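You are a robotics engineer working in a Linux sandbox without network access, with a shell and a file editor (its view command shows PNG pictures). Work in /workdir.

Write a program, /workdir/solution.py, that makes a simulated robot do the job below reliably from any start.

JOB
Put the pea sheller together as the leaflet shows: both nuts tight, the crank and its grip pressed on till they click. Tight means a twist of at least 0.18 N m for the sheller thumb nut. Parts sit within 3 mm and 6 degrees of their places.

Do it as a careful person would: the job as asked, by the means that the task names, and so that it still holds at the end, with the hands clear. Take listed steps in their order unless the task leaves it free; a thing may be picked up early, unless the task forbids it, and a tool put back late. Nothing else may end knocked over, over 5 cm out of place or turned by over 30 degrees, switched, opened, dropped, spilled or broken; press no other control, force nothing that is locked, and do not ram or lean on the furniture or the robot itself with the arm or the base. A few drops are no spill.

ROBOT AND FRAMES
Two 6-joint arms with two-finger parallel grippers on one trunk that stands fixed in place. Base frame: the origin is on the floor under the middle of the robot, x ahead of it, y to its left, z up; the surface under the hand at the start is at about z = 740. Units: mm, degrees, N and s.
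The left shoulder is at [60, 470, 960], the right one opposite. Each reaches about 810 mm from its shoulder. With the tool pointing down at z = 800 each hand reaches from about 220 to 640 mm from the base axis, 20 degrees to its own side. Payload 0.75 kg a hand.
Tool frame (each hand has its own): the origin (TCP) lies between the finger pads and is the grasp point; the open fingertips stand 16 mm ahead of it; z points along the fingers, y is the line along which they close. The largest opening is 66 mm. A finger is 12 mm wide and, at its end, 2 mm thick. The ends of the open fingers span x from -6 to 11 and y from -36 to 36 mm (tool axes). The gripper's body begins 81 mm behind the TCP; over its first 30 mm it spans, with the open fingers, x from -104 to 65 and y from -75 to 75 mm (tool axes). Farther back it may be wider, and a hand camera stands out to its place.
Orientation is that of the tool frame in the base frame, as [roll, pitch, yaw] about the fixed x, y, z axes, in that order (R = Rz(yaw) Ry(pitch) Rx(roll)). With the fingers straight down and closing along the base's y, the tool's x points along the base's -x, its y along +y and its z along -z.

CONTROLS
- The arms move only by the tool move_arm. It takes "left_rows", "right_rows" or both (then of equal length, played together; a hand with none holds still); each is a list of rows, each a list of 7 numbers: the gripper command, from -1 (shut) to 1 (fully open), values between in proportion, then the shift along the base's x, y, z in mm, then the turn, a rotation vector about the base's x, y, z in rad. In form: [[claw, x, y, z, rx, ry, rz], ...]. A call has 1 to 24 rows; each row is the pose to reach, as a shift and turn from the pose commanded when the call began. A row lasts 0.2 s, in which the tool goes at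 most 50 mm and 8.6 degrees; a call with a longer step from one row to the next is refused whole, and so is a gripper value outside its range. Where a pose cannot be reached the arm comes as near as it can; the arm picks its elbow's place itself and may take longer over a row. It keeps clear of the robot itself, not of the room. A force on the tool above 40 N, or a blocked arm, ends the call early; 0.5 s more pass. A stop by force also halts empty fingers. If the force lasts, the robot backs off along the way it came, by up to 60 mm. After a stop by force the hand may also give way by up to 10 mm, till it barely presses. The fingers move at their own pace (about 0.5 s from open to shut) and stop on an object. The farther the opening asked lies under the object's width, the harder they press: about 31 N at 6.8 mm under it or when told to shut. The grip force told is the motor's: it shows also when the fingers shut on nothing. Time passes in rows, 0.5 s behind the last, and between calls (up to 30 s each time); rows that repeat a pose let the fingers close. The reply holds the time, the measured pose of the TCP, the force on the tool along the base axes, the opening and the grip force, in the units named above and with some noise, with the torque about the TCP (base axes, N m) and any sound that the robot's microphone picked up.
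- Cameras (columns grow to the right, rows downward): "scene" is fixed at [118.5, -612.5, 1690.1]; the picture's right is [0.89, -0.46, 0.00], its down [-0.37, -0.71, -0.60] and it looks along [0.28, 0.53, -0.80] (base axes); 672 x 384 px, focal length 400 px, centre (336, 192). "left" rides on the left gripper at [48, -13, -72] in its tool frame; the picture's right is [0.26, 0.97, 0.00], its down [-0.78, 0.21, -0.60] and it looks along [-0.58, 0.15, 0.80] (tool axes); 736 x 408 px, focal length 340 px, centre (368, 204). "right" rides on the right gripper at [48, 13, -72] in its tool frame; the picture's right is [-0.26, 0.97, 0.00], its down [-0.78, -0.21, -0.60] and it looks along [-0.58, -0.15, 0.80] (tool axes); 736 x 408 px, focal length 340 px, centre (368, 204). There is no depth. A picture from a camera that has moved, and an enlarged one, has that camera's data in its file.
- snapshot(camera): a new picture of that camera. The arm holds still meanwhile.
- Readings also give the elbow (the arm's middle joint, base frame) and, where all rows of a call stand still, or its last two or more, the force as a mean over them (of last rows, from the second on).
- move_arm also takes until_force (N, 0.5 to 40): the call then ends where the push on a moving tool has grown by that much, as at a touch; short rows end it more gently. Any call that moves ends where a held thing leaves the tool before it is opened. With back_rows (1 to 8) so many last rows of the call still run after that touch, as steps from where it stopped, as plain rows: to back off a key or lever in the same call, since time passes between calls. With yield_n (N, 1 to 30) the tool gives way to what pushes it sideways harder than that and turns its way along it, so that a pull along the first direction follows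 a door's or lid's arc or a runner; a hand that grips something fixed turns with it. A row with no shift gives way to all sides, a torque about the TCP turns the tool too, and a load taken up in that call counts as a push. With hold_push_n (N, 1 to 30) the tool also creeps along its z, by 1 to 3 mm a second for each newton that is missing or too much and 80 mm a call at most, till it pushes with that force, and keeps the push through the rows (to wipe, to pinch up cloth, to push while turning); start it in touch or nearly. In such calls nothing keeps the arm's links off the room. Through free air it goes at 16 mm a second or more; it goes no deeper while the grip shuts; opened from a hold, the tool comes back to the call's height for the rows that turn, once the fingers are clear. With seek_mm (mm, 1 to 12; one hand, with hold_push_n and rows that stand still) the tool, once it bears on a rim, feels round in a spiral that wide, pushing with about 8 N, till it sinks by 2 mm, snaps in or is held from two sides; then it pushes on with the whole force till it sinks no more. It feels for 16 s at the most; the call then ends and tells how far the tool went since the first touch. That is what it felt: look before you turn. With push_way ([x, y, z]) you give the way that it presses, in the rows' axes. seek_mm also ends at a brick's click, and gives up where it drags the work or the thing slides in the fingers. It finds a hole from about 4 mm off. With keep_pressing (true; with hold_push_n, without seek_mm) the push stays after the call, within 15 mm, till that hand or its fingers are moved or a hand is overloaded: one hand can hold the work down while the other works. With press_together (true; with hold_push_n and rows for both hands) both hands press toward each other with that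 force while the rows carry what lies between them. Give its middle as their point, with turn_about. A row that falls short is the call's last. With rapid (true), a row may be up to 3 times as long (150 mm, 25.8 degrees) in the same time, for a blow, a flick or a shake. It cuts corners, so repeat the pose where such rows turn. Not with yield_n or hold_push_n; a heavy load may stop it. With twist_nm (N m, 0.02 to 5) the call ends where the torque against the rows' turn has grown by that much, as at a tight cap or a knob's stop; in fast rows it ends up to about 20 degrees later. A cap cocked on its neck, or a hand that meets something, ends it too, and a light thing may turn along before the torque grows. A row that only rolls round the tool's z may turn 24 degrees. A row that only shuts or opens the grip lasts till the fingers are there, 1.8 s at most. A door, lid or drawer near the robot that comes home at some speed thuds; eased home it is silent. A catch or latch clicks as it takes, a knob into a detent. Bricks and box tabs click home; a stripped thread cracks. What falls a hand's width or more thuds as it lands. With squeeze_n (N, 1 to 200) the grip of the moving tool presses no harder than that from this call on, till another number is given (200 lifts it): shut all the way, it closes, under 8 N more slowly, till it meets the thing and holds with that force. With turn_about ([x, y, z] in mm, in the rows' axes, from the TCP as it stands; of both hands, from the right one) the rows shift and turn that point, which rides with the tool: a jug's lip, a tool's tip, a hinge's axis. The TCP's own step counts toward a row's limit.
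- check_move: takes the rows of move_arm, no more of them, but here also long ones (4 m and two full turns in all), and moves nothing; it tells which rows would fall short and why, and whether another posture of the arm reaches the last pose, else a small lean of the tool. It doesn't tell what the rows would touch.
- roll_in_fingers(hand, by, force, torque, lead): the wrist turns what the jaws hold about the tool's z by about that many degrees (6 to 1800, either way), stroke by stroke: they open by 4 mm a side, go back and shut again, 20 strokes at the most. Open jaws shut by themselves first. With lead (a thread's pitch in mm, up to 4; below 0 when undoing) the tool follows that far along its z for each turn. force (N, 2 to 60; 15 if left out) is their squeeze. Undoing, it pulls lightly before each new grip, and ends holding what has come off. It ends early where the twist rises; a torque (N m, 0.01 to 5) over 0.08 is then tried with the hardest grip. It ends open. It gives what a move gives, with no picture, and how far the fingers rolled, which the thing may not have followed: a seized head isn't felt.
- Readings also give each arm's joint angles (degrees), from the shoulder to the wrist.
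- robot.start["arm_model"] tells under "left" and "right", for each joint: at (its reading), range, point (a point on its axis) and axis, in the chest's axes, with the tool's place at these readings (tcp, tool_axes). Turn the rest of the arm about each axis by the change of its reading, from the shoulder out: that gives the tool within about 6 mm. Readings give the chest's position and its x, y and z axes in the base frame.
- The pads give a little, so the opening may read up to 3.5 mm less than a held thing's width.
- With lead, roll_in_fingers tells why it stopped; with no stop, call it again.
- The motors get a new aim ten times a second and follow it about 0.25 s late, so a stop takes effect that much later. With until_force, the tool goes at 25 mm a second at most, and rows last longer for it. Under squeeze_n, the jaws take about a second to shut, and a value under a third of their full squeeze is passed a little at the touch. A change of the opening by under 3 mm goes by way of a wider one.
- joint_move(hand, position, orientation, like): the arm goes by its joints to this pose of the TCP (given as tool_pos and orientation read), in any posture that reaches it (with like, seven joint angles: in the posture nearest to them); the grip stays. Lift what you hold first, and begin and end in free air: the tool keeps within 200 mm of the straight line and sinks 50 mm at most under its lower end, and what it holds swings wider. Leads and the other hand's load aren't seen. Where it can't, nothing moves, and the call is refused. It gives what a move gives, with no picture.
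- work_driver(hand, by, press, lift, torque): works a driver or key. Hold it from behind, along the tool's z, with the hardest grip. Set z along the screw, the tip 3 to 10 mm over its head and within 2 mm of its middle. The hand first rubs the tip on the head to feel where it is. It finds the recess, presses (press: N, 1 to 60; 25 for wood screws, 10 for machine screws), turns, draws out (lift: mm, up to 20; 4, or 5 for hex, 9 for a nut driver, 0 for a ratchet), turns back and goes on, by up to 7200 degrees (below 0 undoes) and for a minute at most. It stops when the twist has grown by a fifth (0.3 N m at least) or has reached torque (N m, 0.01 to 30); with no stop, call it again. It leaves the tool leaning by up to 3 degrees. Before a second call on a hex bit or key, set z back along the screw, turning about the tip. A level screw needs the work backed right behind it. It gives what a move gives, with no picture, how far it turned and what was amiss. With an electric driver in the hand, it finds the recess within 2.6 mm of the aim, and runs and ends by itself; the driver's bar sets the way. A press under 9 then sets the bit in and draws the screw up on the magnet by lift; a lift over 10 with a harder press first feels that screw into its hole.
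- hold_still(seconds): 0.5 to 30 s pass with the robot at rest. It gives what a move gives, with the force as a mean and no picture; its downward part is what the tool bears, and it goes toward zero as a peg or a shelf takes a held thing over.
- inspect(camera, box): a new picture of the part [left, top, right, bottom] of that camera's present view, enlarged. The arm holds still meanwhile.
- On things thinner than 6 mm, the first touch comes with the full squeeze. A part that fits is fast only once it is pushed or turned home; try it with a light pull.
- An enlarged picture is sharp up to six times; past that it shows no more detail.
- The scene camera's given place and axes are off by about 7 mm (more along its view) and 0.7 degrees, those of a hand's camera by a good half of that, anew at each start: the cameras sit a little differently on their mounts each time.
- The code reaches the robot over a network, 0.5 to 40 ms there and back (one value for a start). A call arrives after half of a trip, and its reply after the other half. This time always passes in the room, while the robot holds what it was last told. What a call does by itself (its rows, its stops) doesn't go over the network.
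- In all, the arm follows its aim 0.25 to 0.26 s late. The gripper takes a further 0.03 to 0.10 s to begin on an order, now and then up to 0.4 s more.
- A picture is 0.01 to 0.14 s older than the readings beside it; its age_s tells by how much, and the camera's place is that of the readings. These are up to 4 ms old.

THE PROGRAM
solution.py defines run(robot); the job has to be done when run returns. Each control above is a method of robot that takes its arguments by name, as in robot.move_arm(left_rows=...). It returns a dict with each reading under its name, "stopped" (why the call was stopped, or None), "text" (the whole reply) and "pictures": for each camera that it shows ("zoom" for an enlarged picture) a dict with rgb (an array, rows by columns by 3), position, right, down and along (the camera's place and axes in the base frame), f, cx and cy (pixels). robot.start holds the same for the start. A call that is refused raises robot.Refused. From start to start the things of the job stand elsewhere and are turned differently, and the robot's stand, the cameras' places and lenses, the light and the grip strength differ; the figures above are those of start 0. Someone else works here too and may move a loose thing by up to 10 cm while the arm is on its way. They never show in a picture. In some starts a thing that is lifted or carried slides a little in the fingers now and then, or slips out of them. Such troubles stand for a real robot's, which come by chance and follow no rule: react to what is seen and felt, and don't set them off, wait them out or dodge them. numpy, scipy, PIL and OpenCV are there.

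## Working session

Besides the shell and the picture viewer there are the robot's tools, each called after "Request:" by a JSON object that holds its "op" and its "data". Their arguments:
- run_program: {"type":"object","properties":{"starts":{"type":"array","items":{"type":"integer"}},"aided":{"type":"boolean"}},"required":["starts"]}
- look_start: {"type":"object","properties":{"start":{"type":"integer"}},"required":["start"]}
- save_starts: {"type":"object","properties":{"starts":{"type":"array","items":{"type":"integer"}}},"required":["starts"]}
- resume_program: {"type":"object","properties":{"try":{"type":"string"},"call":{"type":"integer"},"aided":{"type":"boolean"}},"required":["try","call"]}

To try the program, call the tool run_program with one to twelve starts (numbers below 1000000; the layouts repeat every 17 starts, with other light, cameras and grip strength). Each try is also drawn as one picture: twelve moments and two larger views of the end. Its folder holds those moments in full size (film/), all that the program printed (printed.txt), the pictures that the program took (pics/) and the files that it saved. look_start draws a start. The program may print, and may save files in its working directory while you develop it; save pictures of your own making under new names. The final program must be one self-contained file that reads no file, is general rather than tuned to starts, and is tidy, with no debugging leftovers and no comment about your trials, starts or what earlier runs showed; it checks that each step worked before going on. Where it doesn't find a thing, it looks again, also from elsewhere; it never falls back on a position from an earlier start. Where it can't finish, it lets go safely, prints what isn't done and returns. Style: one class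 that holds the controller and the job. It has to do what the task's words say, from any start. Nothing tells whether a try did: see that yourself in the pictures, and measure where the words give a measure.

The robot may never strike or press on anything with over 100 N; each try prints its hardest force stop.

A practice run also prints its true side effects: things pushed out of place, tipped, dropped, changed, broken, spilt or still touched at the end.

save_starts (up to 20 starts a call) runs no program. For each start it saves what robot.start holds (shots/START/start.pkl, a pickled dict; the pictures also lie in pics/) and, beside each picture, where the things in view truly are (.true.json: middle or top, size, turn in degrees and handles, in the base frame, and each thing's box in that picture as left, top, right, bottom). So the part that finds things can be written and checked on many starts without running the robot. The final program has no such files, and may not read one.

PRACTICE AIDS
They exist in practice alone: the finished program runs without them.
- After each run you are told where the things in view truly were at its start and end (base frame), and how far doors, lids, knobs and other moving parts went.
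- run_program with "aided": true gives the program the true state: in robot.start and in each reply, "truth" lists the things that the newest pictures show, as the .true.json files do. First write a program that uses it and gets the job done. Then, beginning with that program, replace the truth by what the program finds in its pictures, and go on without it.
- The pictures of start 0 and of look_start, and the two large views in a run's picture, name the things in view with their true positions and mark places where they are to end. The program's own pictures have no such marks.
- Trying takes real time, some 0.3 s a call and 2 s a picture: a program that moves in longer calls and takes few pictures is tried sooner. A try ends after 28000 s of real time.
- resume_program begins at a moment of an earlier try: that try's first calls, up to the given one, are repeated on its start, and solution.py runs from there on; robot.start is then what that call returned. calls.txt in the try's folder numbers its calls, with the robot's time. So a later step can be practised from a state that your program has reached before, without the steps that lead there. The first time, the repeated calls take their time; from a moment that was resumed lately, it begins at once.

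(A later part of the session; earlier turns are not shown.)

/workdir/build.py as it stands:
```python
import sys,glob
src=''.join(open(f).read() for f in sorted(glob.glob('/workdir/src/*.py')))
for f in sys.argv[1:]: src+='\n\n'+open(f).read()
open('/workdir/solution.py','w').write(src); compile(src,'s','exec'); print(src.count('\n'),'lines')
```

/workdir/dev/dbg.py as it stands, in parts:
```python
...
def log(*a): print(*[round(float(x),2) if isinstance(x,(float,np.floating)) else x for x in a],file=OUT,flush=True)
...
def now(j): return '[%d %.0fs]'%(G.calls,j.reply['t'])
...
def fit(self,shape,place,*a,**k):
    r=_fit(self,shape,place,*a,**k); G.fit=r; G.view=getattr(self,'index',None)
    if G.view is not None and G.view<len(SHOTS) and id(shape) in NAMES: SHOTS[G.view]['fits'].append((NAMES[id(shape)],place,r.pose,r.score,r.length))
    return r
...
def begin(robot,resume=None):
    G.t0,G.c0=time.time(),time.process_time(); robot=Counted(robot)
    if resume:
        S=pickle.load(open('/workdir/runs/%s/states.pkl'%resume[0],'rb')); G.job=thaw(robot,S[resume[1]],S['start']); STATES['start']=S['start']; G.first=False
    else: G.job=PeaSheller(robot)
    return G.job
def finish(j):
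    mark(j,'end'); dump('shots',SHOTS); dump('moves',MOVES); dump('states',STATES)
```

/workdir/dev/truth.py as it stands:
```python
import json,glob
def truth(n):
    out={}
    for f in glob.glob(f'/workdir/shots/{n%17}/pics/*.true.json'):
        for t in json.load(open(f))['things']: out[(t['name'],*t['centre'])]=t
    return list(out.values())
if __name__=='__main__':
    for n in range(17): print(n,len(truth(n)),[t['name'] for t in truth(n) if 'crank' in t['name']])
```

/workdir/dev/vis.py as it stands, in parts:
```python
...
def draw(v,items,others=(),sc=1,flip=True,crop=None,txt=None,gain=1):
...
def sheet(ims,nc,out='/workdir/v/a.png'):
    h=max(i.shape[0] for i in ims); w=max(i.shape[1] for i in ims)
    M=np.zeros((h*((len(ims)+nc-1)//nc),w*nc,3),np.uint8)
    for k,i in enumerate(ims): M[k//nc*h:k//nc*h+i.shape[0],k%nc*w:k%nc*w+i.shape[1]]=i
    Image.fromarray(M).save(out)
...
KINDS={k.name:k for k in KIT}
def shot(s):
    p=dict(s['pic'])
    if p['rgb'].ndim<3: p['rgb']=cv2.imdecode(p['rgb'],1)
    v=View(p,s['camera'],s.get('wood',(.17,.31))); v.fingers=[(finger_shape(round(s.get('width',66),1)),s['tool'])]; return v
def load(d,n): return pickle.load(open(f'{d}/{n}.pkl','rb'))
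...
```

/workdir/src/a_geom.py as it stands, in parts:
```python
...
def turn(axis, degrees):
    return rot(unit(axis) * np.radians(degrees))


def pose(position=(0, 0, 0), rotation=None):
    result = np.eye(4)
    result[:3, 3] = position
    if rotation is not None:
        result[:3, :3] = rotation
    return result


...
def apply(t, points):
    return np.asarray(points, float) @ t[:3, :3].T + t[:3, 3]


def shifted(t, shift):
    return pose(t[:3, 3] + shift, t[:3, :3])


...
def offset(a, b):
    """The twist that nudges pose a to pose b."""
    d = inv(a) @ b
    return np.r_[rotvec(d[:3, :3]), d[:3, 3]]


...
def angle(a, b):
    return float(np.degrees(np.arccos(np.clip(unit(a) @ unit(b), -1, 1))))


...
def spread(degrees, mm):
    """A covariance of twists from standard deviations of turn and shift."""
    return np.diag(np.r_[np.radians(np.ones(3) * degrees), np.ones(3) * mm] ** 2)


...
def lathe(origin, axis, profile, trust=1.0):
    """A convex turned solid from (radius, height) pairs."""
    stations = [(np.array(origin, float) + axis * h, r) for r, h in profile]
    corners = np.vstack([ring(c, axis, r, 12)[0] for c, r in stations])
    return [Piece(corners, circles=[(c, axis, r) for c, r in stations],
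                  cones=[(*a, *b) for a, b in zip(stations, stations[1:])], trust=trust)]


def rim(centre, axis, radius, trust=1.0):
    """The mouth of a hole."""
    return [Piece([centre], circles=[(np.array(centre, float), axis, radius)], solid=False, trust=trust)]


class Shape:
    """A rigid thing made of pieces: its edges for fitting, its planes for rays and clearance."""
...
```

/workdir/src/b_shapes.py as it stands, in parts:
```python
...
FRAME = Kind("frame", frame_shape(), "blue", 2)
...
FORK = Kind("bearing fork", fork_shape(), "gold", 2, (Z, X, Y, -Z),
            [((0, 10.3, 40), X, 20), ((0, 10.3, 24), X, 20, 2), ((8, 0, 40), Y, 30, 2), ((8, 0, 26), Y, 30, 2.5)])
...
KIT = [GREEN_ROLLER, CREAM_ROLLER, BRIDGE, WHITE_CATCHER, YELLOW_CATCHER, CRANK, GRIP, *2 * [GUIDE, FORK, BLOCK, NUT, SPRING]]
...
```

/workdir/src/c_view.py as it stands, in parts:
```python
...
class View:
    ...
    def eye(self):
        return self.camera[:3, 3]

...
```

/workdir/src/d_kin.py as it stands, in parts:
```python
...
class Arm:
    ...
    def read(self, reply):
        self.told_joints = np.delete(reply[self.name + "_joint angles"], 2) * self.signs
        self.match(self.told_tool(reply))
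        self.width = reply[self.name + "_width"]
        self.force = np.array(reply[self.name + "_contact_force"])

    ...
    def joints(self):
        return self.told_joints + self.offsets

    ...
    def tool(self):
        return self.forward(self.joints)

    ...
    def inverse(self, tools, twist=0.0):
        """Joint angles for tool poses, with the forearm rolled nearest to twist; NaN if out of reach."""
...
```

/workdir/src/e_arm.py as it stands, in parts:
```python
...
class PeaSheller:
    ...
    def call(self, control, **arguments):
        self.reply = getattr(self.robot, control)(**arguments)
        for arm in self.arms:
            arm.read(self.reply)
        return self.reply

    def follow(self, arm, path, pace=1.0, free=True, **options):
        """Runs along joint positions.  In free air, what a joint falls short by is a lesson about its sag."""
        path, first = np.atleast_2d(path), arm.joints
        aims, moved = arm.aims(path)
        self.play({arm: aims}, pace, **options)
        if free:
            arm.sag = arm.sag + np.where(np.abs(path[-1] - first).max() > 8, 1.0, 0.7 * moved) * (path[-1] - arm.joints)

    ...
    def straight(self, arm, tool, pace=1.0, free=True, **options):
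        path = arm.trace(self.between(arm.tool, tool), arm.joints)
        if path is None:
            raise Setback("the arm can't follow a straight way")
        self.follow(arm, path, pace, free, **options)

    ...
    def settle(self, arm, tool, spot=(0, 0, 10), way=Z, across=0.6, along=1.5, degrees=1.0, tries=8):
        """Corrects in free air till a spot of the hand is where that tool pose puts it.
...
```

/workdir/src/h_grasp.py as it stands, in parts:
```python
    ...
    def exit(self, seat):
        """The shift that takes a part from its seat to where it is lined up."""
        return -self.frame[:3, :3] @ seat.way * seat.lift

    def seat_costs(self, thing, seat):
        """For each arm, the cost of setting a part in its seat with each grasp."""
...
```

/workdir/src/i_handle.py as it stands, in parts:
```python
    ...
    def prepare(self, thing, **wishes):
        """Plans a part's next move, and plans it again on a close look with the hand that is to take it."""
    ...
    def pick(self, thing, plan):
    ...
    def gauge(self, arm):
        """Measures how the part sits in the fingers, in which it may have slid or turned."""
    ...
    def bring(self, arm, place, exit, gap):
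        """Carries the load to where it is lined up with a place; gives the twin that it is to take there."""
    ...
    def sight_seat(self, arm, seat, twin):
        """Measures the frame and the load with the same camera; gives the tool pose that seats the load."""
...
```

```bash
cd /workdir; cat > dev/e9.py <<'E'
RESUME=('015_start0',362)
def run(robot):
    j=begin(robot,RESUME)
    try:
        seat=j.steps[1][0]
        thing=min([t for t in j.things if t.kind is FORK],key=lambda thing: np.linalg.norm(thing.centre - (j.frame @ seat.place)[:3, 3]))
        plan=j.prepare(thing,goal=j.seat_costs(thing,seat)); arm=plan.arm; j.pick(thing,plan); j.gauge(arm)
        twin=j.bring(arm,j.frame@seat.place,j.exit(seat),2.5); R=j.frame[:3,:3]
        for mode in ('seek','own'):
          for d in [(2.5,0),(0,2.5),(-2,-2),(-3,1),(1,-3)]:
            aligned=j.sight_seat(arm,seat,twin); tool=shifted(aligned,R@(*d,0)); above=shifted(tool,Z*(seat.mouth+3))
            j.straight(arm,above,0.25); j.settle(arm,above,across=1.2,tries=2)
            def rep(tag): log(now(j),tag,d,(arm.tool-shifted(aligned,Z*seat.mouth))[:3,3]@R,offset(aligned,arm.tool)[:3]*57.3,'F',arm.force)
            rep('before'); sag=arm.sag.copy()
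            if mode=='seek':
                j.call('move_arm',**{arm.name+'_rows':[[arm.claw,0,0,0,0,0,0]]*2},hold_push_n=4,seek_mm=4,push_way=[0,0,-1]); log(j.reply['stopped'],[l for l in j.reply['text'].split('\n') if not l.startswith(('left_','right_','chest','t:','truth'))])
                rep('after'); j.call('hold_still',seconds=1); rep('still')
                arm.aim=arm.told_joints.copy()
            else:
                a=np.arange(0,3*360+1,20.); path=[shifted(aligned,R@(np.r_[d,seat.mouth-6]+turn(Z,x)@X*min(1+x/240,4))) for x in a]
                j.straight(arm,path[0],0.12,free=False); rep('touch')
                for part in np.array_split(np.array(path),3):
                    j.follow(arm,arm.inverse(part,arm.joints[3]),0.08,free=False); rep('  circle')
                    if arm.tool[2,3]-aligned[2,3]-seat.mouth<-3.5: break
            up=shifted(arm.tool,Z*(aligned[2,3]+seat.lift-arm.tool[2,3]))
            j.straight(arm,up,0.25); log('sag change',arm.sag-sag, 'err',(arm.tool-up)[:3,3])
    except Exception: log(traceback.format_exc())
    finish(j)
E
python3 build.py dev/dbg.py dev/e9.py
```

```text
2066 lines
```

Request:
{"op": "resume_program", "data": {"try": "015_start0", "call": 362}}

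```text
start 0: the program ran to its end; ended at 477 s after 40 calls; force stops 0; side effects: roller bearing1 is still touched; picture: runs/018_start0/film.png
truly, at the start (base frame, mm): sheller frame middle [366.0, 42.0, 822.0], turned 86.0 degrees; bronze bearing fork middle [443.0, 428.0, 773.0], turned -78.0 degrees; black pressure block middle [278.0, 320.0, 757.0], turned 76.0 degrees; roller spring middle [336.0, 244.0, 758.0], turned 102.0 degrees; tin pod guide middle [513.0, -118.0, 754.0], turned 3.0 degrees; bronze bearing fork middle [374.0, 163.0, 764.0], turned -1.0 degrees; black pressure block middle [519.0, 229.0, 761.0], turned -68.0 degrees; roller spring middle [349.0, 510.0, 749.0], turned -177.0 degrees; tin pod guide middle [565.0, -230.0, 763.0], turned -90.0 degrees; white pea catcher middle [319.0, -194.0, 764.0], turned 77.0 degrees; yellow hull catcher middle [557.0, 61.0, 755.0], turned 71.0 degrees; green drive roller middle [565.0, 328.0, 766.0], turned -176.0 degrees; cream top roller middle [500.0, 340.0, 766.0], turned -167.0 degrees; blue bridge plate middle [475.0, -442.0, 759.0], turned 62.0 degrees; sheller thumb nut middle [494.0, 170.0, 753.0], turned -76.0 degrees; sheller thumb nut middle [469.0, 234.0, 757.0], turned -173.0 degrees
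truly, at the end (base frame, mm): sheller frame middle [348.0, 30.0, 822.0], turned 90.0 degrees; bronze bearing fork middle [443.0, 428.0, 773.0], turned -78.0 degrees; black pressure block middle [278.0, 320.0, 757.0], turned 76.0 degrees; tin pod guide middle [513.0, -118.0, 754.0], turned 3.0 degrees; bronze bearing fork middle [351.0, -37.0, 940.0], turned 91.0 degrees; black pressure block middle [519.0, 229.0, 761.0], turned -68.0 degrees; tin pod guide middle [565.0, -230.0, 763.0], turned -90.0 degrees; white pea catcher middle [411.0, 31.0, 767.0], turned 89.0 degrees; yellow hull catcher middle [285.0, 29.0, 767.0], turned 90.0 degrees; green drive roller middle [565.0, 328.0, 766.0], turned -179.0 degrees; cream top roller middle [500.0, 340.0, 766.0], turned -170.0 degrees; blue bridge plate middle [475.0, -442.0, 759.0], turned 62.0 degrees; sheller thumb nut middle [494.0, 170.0, 753.0], turned -76.0 degrees; sheller thumb nut middle [469.0, 234.0, 757.0], turned -173.0 degrees; sheller crank middle [378.0, -378.0, 763.0], turned 92.0 degrees; black crank grip middle [265.0, -389.0, 760.0], turned 5.0 degrees
```

```bash
cd /workdir; cut -c1-400 runs/018_start0/o.txt
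```

```text
[364 407s] prepare bearing fork left at [370.2 166.7 764.9] moved [ 1.5  1.8 -0.2] tilt 0.1 m 0.73 w 20 way [ 0.  -0.3 -1. ] spot None v 0
[374 418s] pick width 19.0 fit 0.74 573.0 [ 0.3 -1.2 -1.4] hold-nom [-0.   0.2 -0.  -0.2 -0.   0.1]
[375 418s] gauge 0.78 434 d [ 0.5  0.4 -0.1  0.3  0.2 -0.3] w 19.0 v 2
[377 425s]   sight 0.62 1737 [-0.   0.  -0.  -0.1 -0.   0. ] v 3
[378 425s] gauge 0.71 435 d [ 0.   0.   0.1  0.1 -0.   0.2] w 19.0 v 4
[381 429s]   settle False [ 1.7  1.3 -2. ] [-1.   0.7  0. ] n 2
[381 429s] before (2.5, 0) [4.  1.2 1. ] [-1.   0.7  0. ] F [ 0.2 -1.3 -2.9]
None ["left joints allow a turn about the tool's z of: [240.0, -100.0]", 'the left tool went since the first touch: [0.9, -2.1, -45.2]']
[382 440s] after (2.5, 0) [  1.   -0.4 -46.1] [ 1.   0.5 -0.5] F [-0.8  0.2  0.6]
[383 442s] !! hold_still None []
[383 442s] still (2.5, 0) [  1.   -0.5 -46.4] [ 1.   0.5 -0.5] F [-1.  -0.1  0.2]
sag change [-0.4 -0.8  2.   0.2 -1.8 -0.6] err [2.8 1.4 2.2]
[385 444s]   sight 0.61 1768 [-0.  -0.   0.   0.2 -0.2  0.2] v 5
[386 444s] gauge 0.72 429 d [ 0.4 -1.2  0.2  0.  -0.   0. ] w 18.9 v 6
[389 448s]   settle True [ 0.9  0.1 -1.7] [-0.3 -0.2  0.1] n 2
[389 448s] before (0, 2.5) [0.8 2.7 1.3] [-0.3 -0.2  0.1] F [-1.5  3.7 -2.3]
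None ["left joints allow a turn about the tool's z of: [240.0, -100.0]", 'the left tool went since the first touch: [2.5, 0.8, -59.0]']
[390 457s] after (0, 2.5) [  0.5  -0.2 -60.2] [ 0.6 -0.8 -0.4] F [0.  4.  0.6]
[391 459s] !! hold_still None []
[391 459s] still (0, 2.5) [  0.5  -0.2 -60.4] [ 0.6 -0.8 -0.4] F [-0.1  2.8  1.3]
sag change [ 0.4  0.6 -0.9  0.2  0.5  0.2] err [-4.5 -1.1  1.6]
[393 461s]   sight 0.61 1831 [-0.1  0.  -0.  -0.3 -0.4  0.2] v 7
[394 461s] gauge 0.67 429 d [-0.3  0.1  0.  -0.1  0.   0.1] w 18.9 v 8
[397 465s]   settle True [-0.7 -0.2  0.6] [-0.2 -0.1  0.1] n 2
[397 465s] before (-2, -2) [-2.7 -2.2  3.6] [-0.2 -0.1  0.1] F [-0.6  4.  -2.3]
[398 474s] !! move_arm stopped in row 2 (left hand): it sank and bears again, or is held from two sides; the commanded pose is now the measured one ["left joints allow a turn about the tool's z of: [240.0, -100.0]", 'the left tool went since the first touch: [-6.4, 2.3, -8.7]', 'stopped in row 2 (left hand): it sank and bears again, or is held from two sides; the commanded pose is now the measured
stopped in row 2 (left hand): it sank and bears again, or is held from two sides; the commanded pose is now the measured one ["left joints allow a turn about the tool's z of: [240.0, -100.0]", 'the left tool went since the first touch: [-6.4, 2.3, -8.7]', 'stopped in row 2 (left hand): it sank and bears again, or is held from two sides; the commanded pose is now the measured one']
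[398 474s] after (-2, -2) [ -2.2   3.6 -10.5] [-0.4 -0.7 -0.4] F [-0.7  3.  -1.6]
[399 475s] !! hold_still None []
[399 475s] still (-2, -2) [ -2.5   3.5 -10.4] [-0.3 -0.7 -0.4] F [-1.   2.3 -1.5]
sag change [ 0.   0.8  0.2  0.2  0.6 -0.3] err [ 3.4 -2.3 12.1]
[401 477s]   sight 0.63 1796 [-0.  -0.  -0.   0.1 -0.1  0.1] v 9
[402 477s] gauge 0.74 423 d [ -1.1 -18.7  -1.1   1.1  -0.   -2. ] w 18.9 v 10
Traceback (most recent call last):
  File "solution.py", line 2050, in run
    j.straight(arm,above,0.25); j.settle(arm,above,across=1.2,tries=2)
    ~~~~~~~~~~^^^^^^^^^^^^^^^^
  File "solution.py", line 967, in straight
    raise Setback("the arm can't follow a straight way")
<run_path>.Setback: the arm can't follow a straight way

===== [402 477s] end cpu 9 wall 64
```

```bash
cd /workdir; sed -i "s/for mode in ('seek','own')/for mode in ('own','own')/" dev/e9.py; python3 build.py dev/dbg.py dev/e9.py
```

```text
2066 lines
```

Request:
{"op": "resume_program", "data": {"try": "015_start0", "call": 362}}

```text
start 0: the program ran to its end; ended at 605 s after 113 calls; force stops 0; side effects: roller bearing1 is still touched; picture: runs/019_start0/film.png
truly, at the start (base frame, mm): sheller frame middle [366.0, 42.0, 822.0], turned 86.0 degrees; bronze bearing fork middle [443.0, 428.0, 773.0], turned -78.0 degrees; black pressure block middle [278.0, 320.0, 757.0], turned 76.0 degrees; roller spring middle [336.0, 244.0, 758.0], turned 102.0 degrees; tin pod guide middle [513.0, -118.0, 754.0], turned 3.0 degrees; bronze bearing fork middle [374.0, 163.0, 764.0], turned -1.0 degrees; black pressure block middle [519.0, 229.0, 761.0], turned -68.0 degrees; roller spring middle [349.0, 510.0, 749.0], turned -177.0 degrees; tin pod guide middle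 [565.0, -230.0, 763.0], turned -90.0 degrees; white pea catcher middle [319.0, -194.0, 764.0], turned 77.0 degrees; yellow hull catcher middle [557.0, 61.0, 755.0], turned 71.0 degrees; green drive roller middle [565.0, 328.0, 766.0], turned -176.0 degrees; cream top roller middle [500.0, 340.0, 766.0], turned -167.0 degrees; blue bridge plate middle [475.0, -442.0, 759.0], turned 62.0 degrees; sheller thumb nut middle [494.0, 170.0, 753.0], turned -76.0 degrees; sheller thumb nut middle [469.0, 234.0, 757.0], turned -173.0 degrees
truly, at the end (base frame, mm): sheller frame middle [348.0, 30.0, 822.0], turned 90.0 degrees; bronze bearing fork middle [443.0, 428.0, 773.0], turned -78.0 degrees; black pressure block middle [278.0, 320.0, 757.0], turned 76.0 degrees; tin pod guide middle [513.0, -118.0, 754.0], turned 3.0 degrees; bronze bearing fork middle [348.0, -32.0, 920.0], turned 90.0 degrees; black pressure block middle [519.0, 229.0, 761.0], turned -68.0 degrees; tin pod guide middle [565.0, -230.0, 763.0], turned -90.0 degrees; white pea catcher middle [411.0, 31.0, 767.0], turned 89.0 degrees; yellow hull catcher middle [285.0, 29.0, 767.0], turned 90.0 degrees; green drive roller middle [565.0, 328.0, 766.0], turned -179.0 degrees; cream top roller middle [500.0, 340.0, 766.0], turned -170.0 degrees; blue bridge plate middle [475.0, -442.0, 759.0], turned 62.0 degrees; sheller thumb nut middle [494.0, 170.0, 753.0], turned -76.0 degrees; sheller thumb nut middle [469.0, 234.0, 757.0], turned -173.0 degrees; sheller crank middle [378.0, -378.0, 763.0], turned 92.0 degrees; black crank grip middle [265.0, -389.0, 760.0], turned 5.0 degrees
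```

```bash
cd /workdir; grep -v "sight\|settle" runs/019_start0/o.txt | cut -c1-200
```

```text
[364 408s] prepare bearing fork left at [370.  166.8 764.9] moved [ 1.4  1.8 -0.2] tilt 0.1 m 0.74 w 20 way [ 0.  -0.3 -1. ] spot None v 0
[374 418s] pick width 19.0 fit 0.75 571.5 [ 0.4 -1.1 -1.5] hold-nom [-0.   0.3  0.   1.1  0.   0. ]
[375 418s] gauge 0.78 422 d [ 0.9  0.2  1.1 -0.6  0.2 -0.4] w 19.0 v 2
[378 424s] gauge 0.68 432 d [-0.5  2.4 -0.7  0.  -0.   0.7] w 18.9 v 4
[381 428s] before (2.5, 0) [4.2 1.7 1.7] [-0.5  0.3 -0.1] F [ 3.  -7.9 -0.1]
[382 429s] touch (2.5, 0) [ 4.7  0.6 -0.7] [-0.  -0.3  0.1] F [-0.5 -3.4  6.4]
[384 437s]   circle (2.5, 0) [ 2.3  0.6 -2. ] [ 0.5 -0.3 -0.4] F [  4.9 -13.7   2.3]
[385 442s]   circle (2.5, 0) [ 3.7  0.4 -9.3] [ 0.3 -0.1 -0.1] F [  7.6 -19.7  -2.3]
sag change [ 0.  -0.2 -0.4 -0.2 -0.2  0.3] err [-2.1  2.  -5.3]
[388 443s] gauge 0.72 441 d [ 1.6 -1.4 -0.1 -0.   0.   0.2] w 18.9 v 6
[391 447s] before (0, 2.5) [-0.1  2.8  0.5] [-0.5  0.3  0.2] F [ 2.  -6.4  0.4]
[392 448s] touch (0, 2.5) [ 0.8  0.2 -5.8] [ 0.4 -0.2  0.3] F [  3.4 -11.1   0.2]
[394 457s]   circle (0, 2.5) [ 0.9  0.2 -5.2] [ 0.6 -0.2  0.1] F [  7.4 -13.5   0.1]
sag change [ 0.   0.1 -0.1  0.   0.1 -0.1] err [ 0.2 -0.1  0.8]
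[397 458s] gauge 0.72 438 d [-0.6 -0.1  0.   0.  -0.   0. ] w 18.9 v 8
[400 461s] before (-2, -2) [-0.5 -2.1  1.6] [-0.6  0.2  0.1] F [-2.   4.8 -2.7]
[401 463s] touch (-2, -2) [-1.8 -1.8 -1. ] [ 0.7 -0.3  0.1] F [ 3.9 -9.6  2.7]
[403 471s]   circle (-2, -2) [-0.1 -1.8 -4.2] [ 0.3 -0.2  0.1] F [  3.6 -10.4   0.4]
sag change [ 0.   0.1  0.3  0.  -0.2  0. ] err [-0.9 -0.6  3.3]
[406 472s] gauge 0.69 422 d [-1.   0.5  0.1 -0.  -0.   0.1] w 18.7 v 10
[409 475s] before (-3, 1) [-3.9  2.1  2.7] [ 0.1 -0.1  0.1] F [-0.4 -0.1 -1.8]
[410 476s] touch (-3, 1) [-3.2  0.3 -0.8] [0.8 0.  0.1] F [ 3.8 -9.5  2.3]
[412 484s]   circle (-3, 1) [-0.7 -1.5 -3.6] [ 0.1 -0.1 -0.1] F [ 3.9 -9.6  0.2]
sag change [ 0.   0.4 -0.5  0.   0.1  0. ] err [-1.1  1.3  1.3]
[415 486s] gauge 0.68 416 d [-0.7  0.7 -0.1 -0.1 -0.   0. ] w 18.7 v 12
[417 489s] before (1, -3) [ 1.9 -3.4  2.5] [-0.1  0.3  0.2] F [-2.   2.8 -2.5]
[418 490s] touch (1, -3) [ 0.6 -4.8 -1.1] [ 0.4 -0.2  0.2] F [ 2.9 -9.2  1.1]
[420 497s]   circle (1, -3) [ 2.4 -4.9 -1.1] [ 1.  -0.6 -0.5] F [ 1.1 -3.3  0.1]
[422 503s]   circle (1, -3) [ 3.1 -6.  -1.1] [ 0.5 -0.5 -0.4] F [ 4.2 -9.8  1.7]
[424 510s]   circle (1, -3) [ 1.2 -1.9 -5.3] [0.8 0.1 0. ] F [  3.3 -11.1  -1.1]
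sag change [ 0.  -0.1 -0.   0.1  0.1 -0.1] err [ 0.1 -0.7 -0.9]
[427 511s] gauge 0.66 414 d [-0.3  0.8 -0.1 -0.  -0.   0. ] w 18.7 v 14
[430 514s] before (2.5, 0) [ 1.9 -0.1  5.1] [ 0.3 -0.2 -0.1] F [ 0.  -0.3 -0.5]
[431 516s] touch (2.5, 0) [ 1.3 -0.7 -7.2] [ 0.7 -0.3 -0.1] F [-0.7 -1.5  1.2]
[433 523s]   circle (2.5, 0) [ 2.2  0.3 -6.5] [ 0.8 -0.3  0. ] F [  5.2 -13.5  -0.8]
sag change [ 0.  -0.1  0.  -0.1  0.   0. ] err [ 0.5 -0.1 -1.2]
[436 524s] gauge 0.7 435 d [ 1.1 -0.3 -0.3  0.   0.   0.1] w 18.7 v 16
[439 528s] before (0, 2.5) [-0.7  2.9 -1. ] [-0.1  0.   0.2] F [ 3.  -8.5  5.1]
[440 529s] touch (0, 2.5) [ 0.2  3.2 -1.1] [ 0.5 -0.1 -0.2] F [ 3.6 -9.5  1.1]
[442 538s]   circle (0, 2.5) [ 2.1  1.8 -1.4] [ 0.2 -0.3 -0.4] F [ 4.7 -9.3 -0.6]
[444 544s]   circle (0, 2.5) [ 3.4  2.  -1.1] [ 0.5 -0.4 -0.4] F [ 3.7 -9.7  1.2]
[446 551s]   circle (0, 2.5) [ 3.8  2.1 -0.9] [ 0.4 -0.3 -0.3] F [ 4.9 -9.4  1. ]
sag change [ 0.  -0.1  0.3  0.1 -0.4 -0. ] err [-0.5  0.3  1.6]
[449 552s] gauge 0.72 432 d [-0.2 -0.  -0.  -0.   0.   0.1] w 18.7 v 18
[450 554s] before (-2, -2) [-1.5 -0.9  3. ] [ 0.3 -0.   0.1] F [-1.6  5.2 -0.8]
[451 555s] touch (-2, -2) [-2.1 -2.3 -1.2] [ 0.4 -0.3 -0.2] F [-1.2 -3.8 12.1]
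[453 562s]   circle (-2, -2) [-0.9 -2.9 -2.8] [-0.1 -0.2 -0.4] F [ 3.7 -9.   0.4]
[455 568s]   circle (-2, -2) [ 0.  -2.7 -4.1] [ 0.1 -0.1  0.1] F [  4.7 -12.   -0.2]
sag change [ 0.  -0.1  0.3 -0.  -0.3  0.2] err [-0.6  0.2  0.4]
[458 569s] gauge 0.66 417 d [-0.8  1.4  0.3  0.  -0.  -0.1] w 18.7 v 20
[461 573s] before (-3, 1) [-1.3  1.7  1.7] [-0.4 -0.1 -0. ] F [-1.2  4.  -3.4]
[462 575s] touch (-3, 1) [-3.3  0.8 -1.2] [ 0.5 -0.5  0.1] F [ 0.2 -2.6 10.2]
[464 582s]   circle (-3, 1) [-3.9  0.4 -0.8] [ 0.6 -0.3 -0.2] F [ 4.9 -9.3  0.7]
[465 587s]   circle (-3, 1) [-1.1 -0.6 -0.9] [ 0.7 -0.3 -0.1] F [ 3.7 -9.5  0.3]
[467 594s]   circle (-3, 1) [-1.1 -2.1 -4.1] [-0.1 -0.3 -0.1] F [ 4.5 -6.8 -0.7]
sag change [ 0.   0.   0.3  0.1 -0.2 -0.3] err [ 0.1 -0.9  3.1]
[470 595s] gauge 0.65 416 d [-0.4  0.6  0.2 -0.  -0.   0. ] w 18.7 v 22
[472 598s] before (1, -3) [ 1.4 -3.3  2.8] [-0.1 -0.1 -0.1] F [ 1.3 -0.5 -0.4]
[473 599s] touch (1, -3) [-0.3 -1.6 -6.6] [ 0.3 -0.1 -0.3] F [ 1.4 -5.6  1. ]
[474 604s]   circle (1, -3) [ 0.8 -2.  -5.8] [0.5 0.2 0.2] F [ 3.5 -9.4  0.8]
sag change [ 0.   0.  -0.2 -0.   0.3  0. ] err [-0.4 -0.4 -1. ]
===== [475 605s] end cpu 14 wall 259
```

```bash
cd /workdir
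python3 - <<'E'
exec(open('/workdir/dev/vis.py').read())
import collections
S=collections.defaultdict(list)
for f in glob.glob('shots/*/pics/*.true.json'):
    d=json.load(open(f)); d=d if isinstance(d,list) else d.get('things',d)
    for t in d: S[t['name']].append(t.get('size'))
for k,v in S.items(): print(k,collections.Counter(map(tuple,[x for x in v if x])).most_common(3))
for k in dict.fromkeys(KIT+[FRAME]): print(k.name,k.shape.high-k.shape.low)
print(d[0])
E
```

```text
sheller frame [((156.0, 204.0, 165.0), 51)]
bronze bearing fork [((20.0, 30.0, 49.0), 99)]
black pressure block [((20.0, 30.0, 24.0), 102)]
roller spring [((13.0, 13.0, 18.0), 96)]
tin pod guide [((139.0, 40.0, 29.0), 102)]
white pea catcher [((85.0, 58.0, 30.0), 51)]
yellow hull catcher [((85.0, 58.0, 30.0), 51)]
green drive roller [((30.0, 30.0, 176.0), 51)]
cream top roller [((30.0, 30.0, 152.0), 51)]
blue bridge plate [((148.0, 55.0, 24.0), 51)]
sheller thumb nut [((26.0, 26.0, 17.0), 99)]
sheller crank [((74.0, 24.0, 28.0), 9)]
black crank grip [((22.0, 22.0, 40.0), 3)]
green roller [ 30.   30.  176.4]
cream roller [ 30.   30.  152.4]
bridge [148.   54.9  23.7]
white pea catcher [85.  58.  29.3]
yellow hull catcher [85.  58.  29.3]
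crank [74.  24.  28.4]
crank grip [22. 22. 40.]
pod guide [139.8  40.   28.5]
bearing fork [20.  30.  48.8]
pressure block [20.  30.  24.1]
thumb nut [26.  26.  16.8]
spring [13.  13.  16.5]
frame [154.8 203.2 165. ]
{'name': 'sheller frame', 'centre': [465.0, 137.0, 822.0], 'size': [156.0, 204.0, 165.0], 'yaw': -75.0, 'tilt': 0, 'foot_top_z': [740.0, 905.0], 'box': [222, 60, 366, 224]}
```

```bash
cd /workdir; grep -h "prepare\|pick\|gauge\|Setback" runs/015_start{3,5,14,15}/o.txt | grep -A2 -i "nut\|spring\|grip" | cut -c1-200 | head -50
```

```text
[176 173s] prepare thumb nut left at [346.4 103.  749.1] moved [ 1.3 -0.6 -0.2] tilt 1.2 m 0.87 w 26 way [ 0.  0. -1.] spot [382.1 260.7 749. ] v 143
[188 188s] pick width 25.1 fit 0.73 226.8 [-0.3  2.   5.1] hold-nom [-0.   0.1 -0.  -1.3 -0.   0.1]
[189 188s] gauge 0.74 190 d [-0.3  1.   0.9  3.4 -0.5  1.7] w 25.1 v 145
--
[224 230s] prepare thumb nut left at [348.3 159.2 749.6] moved [ 1.5 -2.3  0.9] tilt 5.2 m 0.83 w 26 way [ 0.  0. -1.] spot [421.1 282.4 749. ] v 151
[236 244s] pick width 26.3 fit 0.58 226.8 [0.1 1.4 3.3] hold-nom [ 0.  -0.5 -0.  -0.7  0.  -0.4]
[237 244s] gauge 0.72 200 d [ 0.6  3.   0.4  3.4 -0.6  0.5] w 26.3 v 153
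--
[250 269s] prepare spring left at [467.1 198.1 749.8] moved [-0.1  2.4  1. ] tilt 11.4 m 0.64 w 13 way [ 0.  0. -1.] spot [455.4 253.9 748.5] v 155
[263 286s] pick width 13.4 fit 0.5 134.0 [-1.1 -0.1  1.9] hold-nom [-0.   0.2 -0.   0.6  0.   0.7]
[264 286s] gauge 0.61 95 d [-2.6 10.2  0.3 -1.6 -0.1  4.2] w 13.4 v 157
--
[274 304s] prepare spring left at [324.4 209.1 748.8] moved [0.4 0.3 0. ] tilt 2.5 m 0.72 w 13 way [ 0.  0. -1.] spot [366.8 219.8 739.5] v 159
[282 317s] pick width 13.1 fit 0.63 134.0 [-0.2  0.1 -0.6] hold-nom [ 0.   0.3 -0.   0.1  0.   0.5]
[283 317s] gauge 0.6 90 d [ 0.5 11.9  0.  -2.7  0.6  2.2] w 13.1 v 161
--
[140 143s] prepare thumb nut left at [474.9 132.3 748.9] moved [ 0.3 -3.2  0.1] tilt 0.9 m 0.75 w 26 way [-0.3  0.  -1. ] spot [466.3 213.2 749.3] v 109
[149 154s] pick width 0.0 fit 0.73 187.2 [0.2 1.2 1.9] hold-nom [ 0.   0.2 -0.   0.   0.  -0.5]
    self.gauge(arm)
--
<run_path>.Setback: the thumb nut has left the fingers
    raise Setback("the hands can't both reach the frame")
<run_path>.Setback: the hands can't both reach the frame
```

```bash
cd /workdir; cat > dev/sh.py <<'E'
# usage: sh.py run idx... ; draws last fit (red) and its start (green)
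exec(open('/workdir/dev/vis.py').read())
KINDS['frame']=FRAME
ims=[]; args=sys.argv[1:]; sc=float(os.environ.get('SC',0.6)); nc=int(os.environ.get('NC',3))
for a in args:
    if not a.lstrip('-').isdigit(): S=load('runs/'+a,'shots'); continue
    s=S[int(a)]; v=shot(s); items=[]; txt='%s %s'%(a,s['by'][0])
    if s['fits'] and not os.environ.get('RAW'):
        n,p0,p1,score,l=max(s['fits'],key=lambda f:f[3]); items=[(KINDS[n].shape,p1)]; txt+=' %s %.2f'%(n,score)
    ims.append(draw(v,items,sc=sc,txt=txt))
sheet(ims,nc)
E
SC=0.75 python3 dev/sh.py 015_start3 143 144 145 151 152 153 015_start5 109 110
```

```text
(no output)
```

View /workdir/v/a.png

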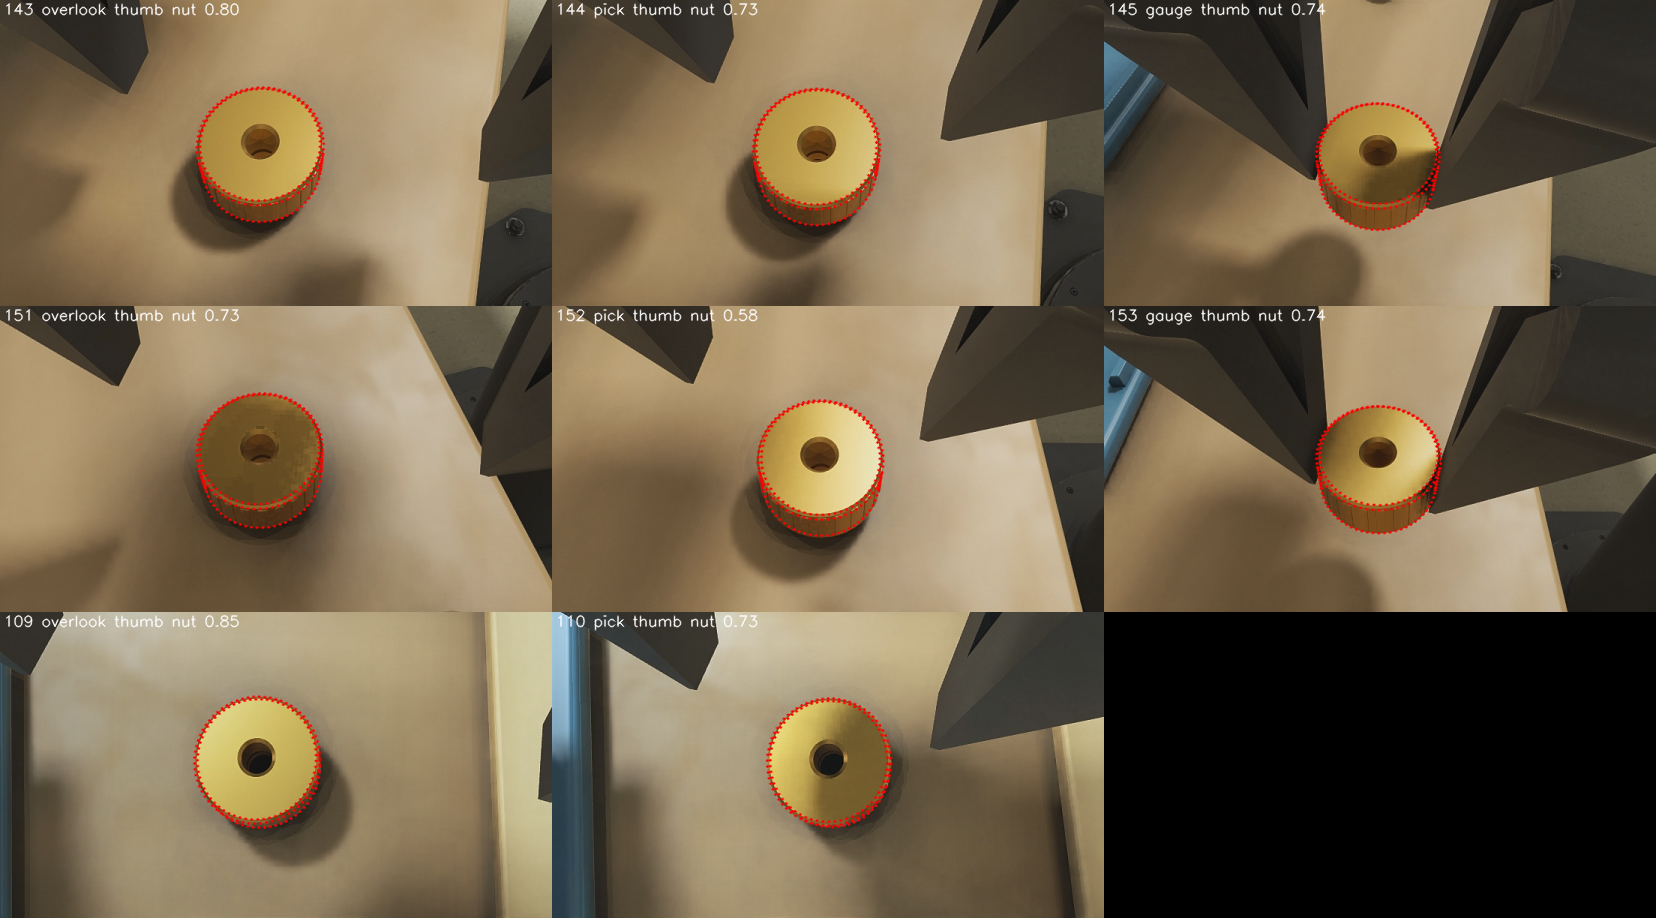

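```bash
cd /workdir; cat > dev/t20.py <<'E'
exec(open('/workdir/dev/vis.py').read())
import collections
B=collections.defaultdict(list)
for d in sorted(glob.glob('runs/015_*'))+sys.argv[1:]:
    S=load(d,'shots'); St=load(d,'states'); st=St[min(k for k in St if k!='start')]
    boards=[T for k,(s,T) in st['furn'].items() if k.endswith('board')]; table=st['rest']['frame'][2,3]
    for s in S:
        if not s['fits'] or s['by'][0] not in('overlook','pick','scan') or 'misfit' in s['by']: continue
        n,p0,p1,score,l=max(s['fits'],key=lambda f:f[3])
        if n=='frame' or score<0.6 or (os.environ.get('K') and n not in os.environ['K'].split(',')): continue
        k=KINDS[n]; v=shot(s); f=v.fit(k.shape,p1,spread(5,8),reach=1.5,rounds=12)
        C=apply(f.pose,k.shape.corners); c=apply(f.pose,k.shape.centre); low=C[C[:,2].argmin()]
        tilt=min(angle(f.pose[:3,:3]@t[:3,:3]@u,Z) for t in k.twins for u in k.ups)
        e=[np.abs(c-b[:3,3])[:2]-(160,135) for b in boards]
        if tilt>4 or min(abs(x.max()) for x in e)<k.shape.radius*.8: continue
        g=table+9*any(x.max()<0 for x in e)+2*('roller' in n)
        up=int(np.argmax(np.abs(f.pose[2,:3]))); h=(k.shape.high-k.shape.low)[up]/2
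        B[n,s['by'][0]=='scan',up].append(((c[2]-h-g),v.eye[2]-c[2],f.score))
for k in sorted(B):
    a=np.array(B[k]); print(k,len(a),'gap %.1f sd %.1f dist %.0f pct %.2f score %.2f'%(np.median(a[:,0]),a[:,0].std(),a[:,1].mean(),100*np.median(a[:,0]/a[:,1]),a[:,2].mean()))
E
python3 dev/t20.py
```

```text
('bearing fork', False, 1) 2 gap -0.8 sd 0.1 dist 98 pct -0.77 score 0.77
('bearing fork', True, 1) 2 gap -2.3 sd 0.1 dist 320 pct -0.72 score 0.77
('bearing fork', True, 2) 17 gap -2.9 sd 1.0 dist 311 pct -0.93 score 0.74
('crank', True, 2) 8 gap -2.3 sd 1.5 dist 323 pct -0.73 score 0.64
('crank grip', False, 2) 4 gap -0.4 sd 0.6 dist 126 pct -0.32 score 0.63
('crank grip', True, 2) 9 gap -0.7 sd 1.5 dist 310 pct -0.23 score 0.68
('cream roller', False, 0) 2 gap 0.4 sd 0.2 dist 175 pct 0.18 score 0.70
('cream roller', True, 0) 9 gap -1.4 sd 1.0 dist 309 pct -0.46 score 0.68
('pod guide', True, 2) 3 gap -2.3 sd 0.8 dist 316 pct -0.73 score 0.67
('pressure block', False, 2) 2 gap -1.4 sd 0.7 dist 113 pct -1.21 score 0.69
('pressure block', True, 0) 1 gap -5.9 sd 0.0 dist 320 pct -1.85 score 0.66
('pressure block', True, 2) 19 gap -2.6 sd 0.9 dist 319 pct -0.82 score 0.71
('spring', False, 2) 1 gap 3.7 sd 0.0 dist 115 pct 3.19 score 0.68
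('spring', True, 2) 1 gap 13.1 sd 0.0 dist 316 pct 4.16 score 0.65
('thumb nut', False, 2) 5 gap 5.5 sd 1.7 dist 132 pct 4.28 score 0.78
('thumb nut', True, 0) 1 gap 13.7 sd 0.0 dist 308 pct 4.45 score 0.72
('thumb nut', True, 2) 17 gap 13.6 sd 1.5 dist 307 pct 4.47 score 0.73
('white pea catcher', False, 2) 4 gap -0.9 sd 0.3 dist 161 pct -0.61 score 0.75
('white pea catcher', True, 2) 5 gap -1.7 sd 0.9 dist 320 pct -0.54 score 0.82
('yellow hull catcher', False, 2) 4 gap -1.5 sd 0.7 dist 165 pct -1.02 score 0.75
('yellow hull catcher', True, 2) 10 gap -1.8 sd 1.7 dist 315 pct -0.58 score 0.81
```

```bash
cd /workdir; cat > dev/t21.py <<'E'
exec(open('/workdir/dev/vis.py').read())
def nut(r=13.6,top=13.0,h0=6.0,h1=16.3,H=17.0,hole=4.0,hub=7.3):
    pieces = lathe((0, 0, 0), Z, [(hub, 0), (hub, h0)]) + lathe((0, 0, 0), Z, [(r, h0), (r, h1), (top, H)])
    return Shape(pieces + rim((0, 0, H), Z, hole) + rim((0, 0, 0), Z, hole), 1.2)
def spring(r=6.8,inner=4.2,a=0.3,b=17.7):
    return Shape(lathe((0, 0, 0), Z, [(r, a), (r, b)]) + rim((0, 0, b), Z, inner) + rim((0, 0, a), Z, inner), 1.0)
def data(name):
    D=[]
    for d in sorted(glob.glob('runs/015_*')):
        S=load(d,'shots'); St=load(d,'states'); st=St[min(k for k in St if k!='start')]
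        boards=[T for k,(s,T) in st['furn'].items() if k.endswith('board')]; table=st['rest']['frame'][2,3]
        for s in S:
            if not s['fits']: continue
            n,p0,p1,score,l=max(s['fits'],key=lambda f:f[3])
            if n==name and score>0.5:
                v=shot(s); c=p1[:3,3]; c=v.eye+(c-v.eye)*1.045; e=[(np.abs(c-b[:3,3])[:2]-(160,135)).max() for b in boards]
                D.append((v,pose(c,p1[:3,:3]),None if s['by'][0]=='gauge' or min(map(abs,e))<12 else table+9*(min(e)<0)))
    return D
def ev(shape,D):
    F=[v.fit(shape,p,spread(5,8),reach=1.5,rounds=12) for v,p,g in D]
    gaps=[(apply(f.pose,shape.corners)[:,2].min()-g)/(v.eye[2]-g)*100 for f,(v,p,g) in zip(F,D) if g]
    return np.mean([f.score for f in F]),np.median(gaps),np.std(gaps),F
if __name__=='__main__':
  for name,f,P in (('thumb nut',nut,dict(top=(12.6,13.2),h0=(5.5,6.5),h1=(15.8,16.6),hole=(3.7,4.3),hub=(7,7.6),r=(13.5,))),('spring',spring,dict(inner=(3.8,4.6,5),b=(17.2,18.2),r=(6.7,)))):
    D=data(name); print(name,len(D),ev(f(),D)[:3])
    for k,vals in P.items():
        for x in vals: print(k,x,np.round(ev(f(**{k:x}),D)[:3],3).tolist())
  F=ev(spring(),D)[3]; sheet([draw(v,[(spring(),f.pose)],sc=1.3,crop=(260,260),gain=1.8) for (v,p,g),f in list(zip(D,F))[:18]],6)
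E
python3 dev/t21.py
```

```text
thumb nut 43 (np.float64(0.7088477628216209), np.float64(0.006141913737124554), np.float64(0.7482317519544289))
top 12.6 [0.619, 0.105, 0.824]
top 13.2 [0.715, -0.046, 0.787]
h0 5.5 [0.723, -0.347, 0.729]
h0 6.5 [0.693, 0.296, 0.76]
h1 15.8 [0.701, 0.46, 0.798]
h1 16.6 [0.704, -0.227, 0.845]
hole 3.7 [0.693, -0.059, 0.777]
hole 4.3 [0.708, -0.05, 0.74]
hub 7 [0.708, 0.008, 0.809]
hub 7.6 [0.712, -0.021, 0.751]
r 13.5 [0.721, 0.627, 0.761]
spring 41 (np.float64(0.5964718880123014), np.float64(-2.023795245357777), np.float64(3.0324224008517344))
inner 3.8 [0.592, -1.037, 3.32]
inner 4.6 [0.582, -2.599, 2.937]
inner 5 [0.561, -2.82, 3.009]
b 17.2 [0.6, -1.673, 3.019]
b 18.2 [0.593, -2.269, 3.039]
r 6.7 [0.596, -0.777, 3.052]
```

View /workdir/v/a.png

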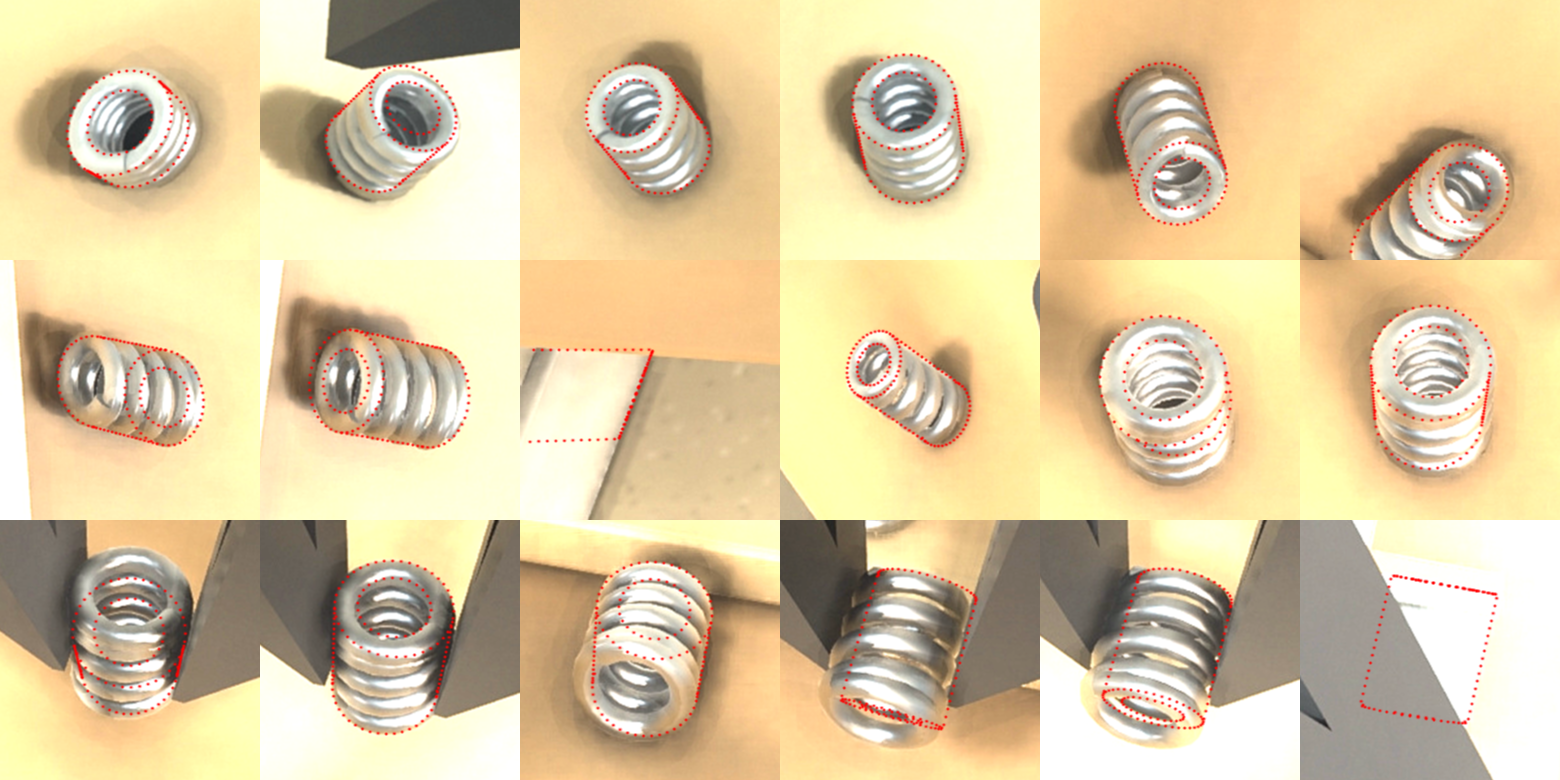

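```bash
cd /workdir; python3 - <<'E'
exec(open('/workdir/dev/vis.py').read())
import collections
S=collections.defaultdict(list)
for n in range(17):
    seen={}
    for f in glob.glob(f'shots/{n}/pics/*.true.json'):
        d=json.load(open(f)); d=d if isinstance(d,list) else d.get('things',d)
        for t in d: seen[t['name'],tuple(t['centre'])]=t
    for t in seen.values(): S[t['name']].append((t['tilt'],t['foot_top_z'][0]))
for k,v in S.items(): print(k,sorted(collections.Counter((int(a),int(b)) for a,b in v).items()))
E
```

```text
sheller frame [((0, 740), 17)]
bronze bearing fork [((0, 740), 19), ((0, 749), 11), ((90, 740), 3)]
black pressure block [((0, 740), 11), ((0, 749), 13), ((19, 740), 2), ((20, 740), 1), ((21, 740), 1), ((22, 740), 1), ((23, 740), 1), ((25, 740), 1), ((31, 740), 1), ((33, 740), 1), ((90, 740), 1)]
roller spring [((0, 740), 20), ((0, 749), 9), ((90, 737), 2), ((90, 740), 1)]
tin pod guide [((0, 740), 7), ((0, 749), 25), ((6, 740), 1), ((7, 739), 1)]
white pea catcher [((0, 740), 4), ((0, 749), 10), ((7, 740), 1), ((12, 740), 2)]
yellow hull catcher [((0, 740), 3), ((0, 749), 12), ((10, 740), 2)]
green drive roller [((90, 751), 17)]
cream top roller [((90, 751), 17)]
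blue bridge plate [((0, 740), 1), ((0, 749), 7), ((4, 740), 3), ((5, 740), 3), ((6, 740), 2), ((12, 740), 1)]
sheller thumb nut [((0, 740), 16), ((0, 749), 15), ((46, 733), 1), ((90, 740), 1)]
sheller crank [((0, 740), 1), ((0, 749), 2)]
black crank grip [((0, 740), 1)]
```

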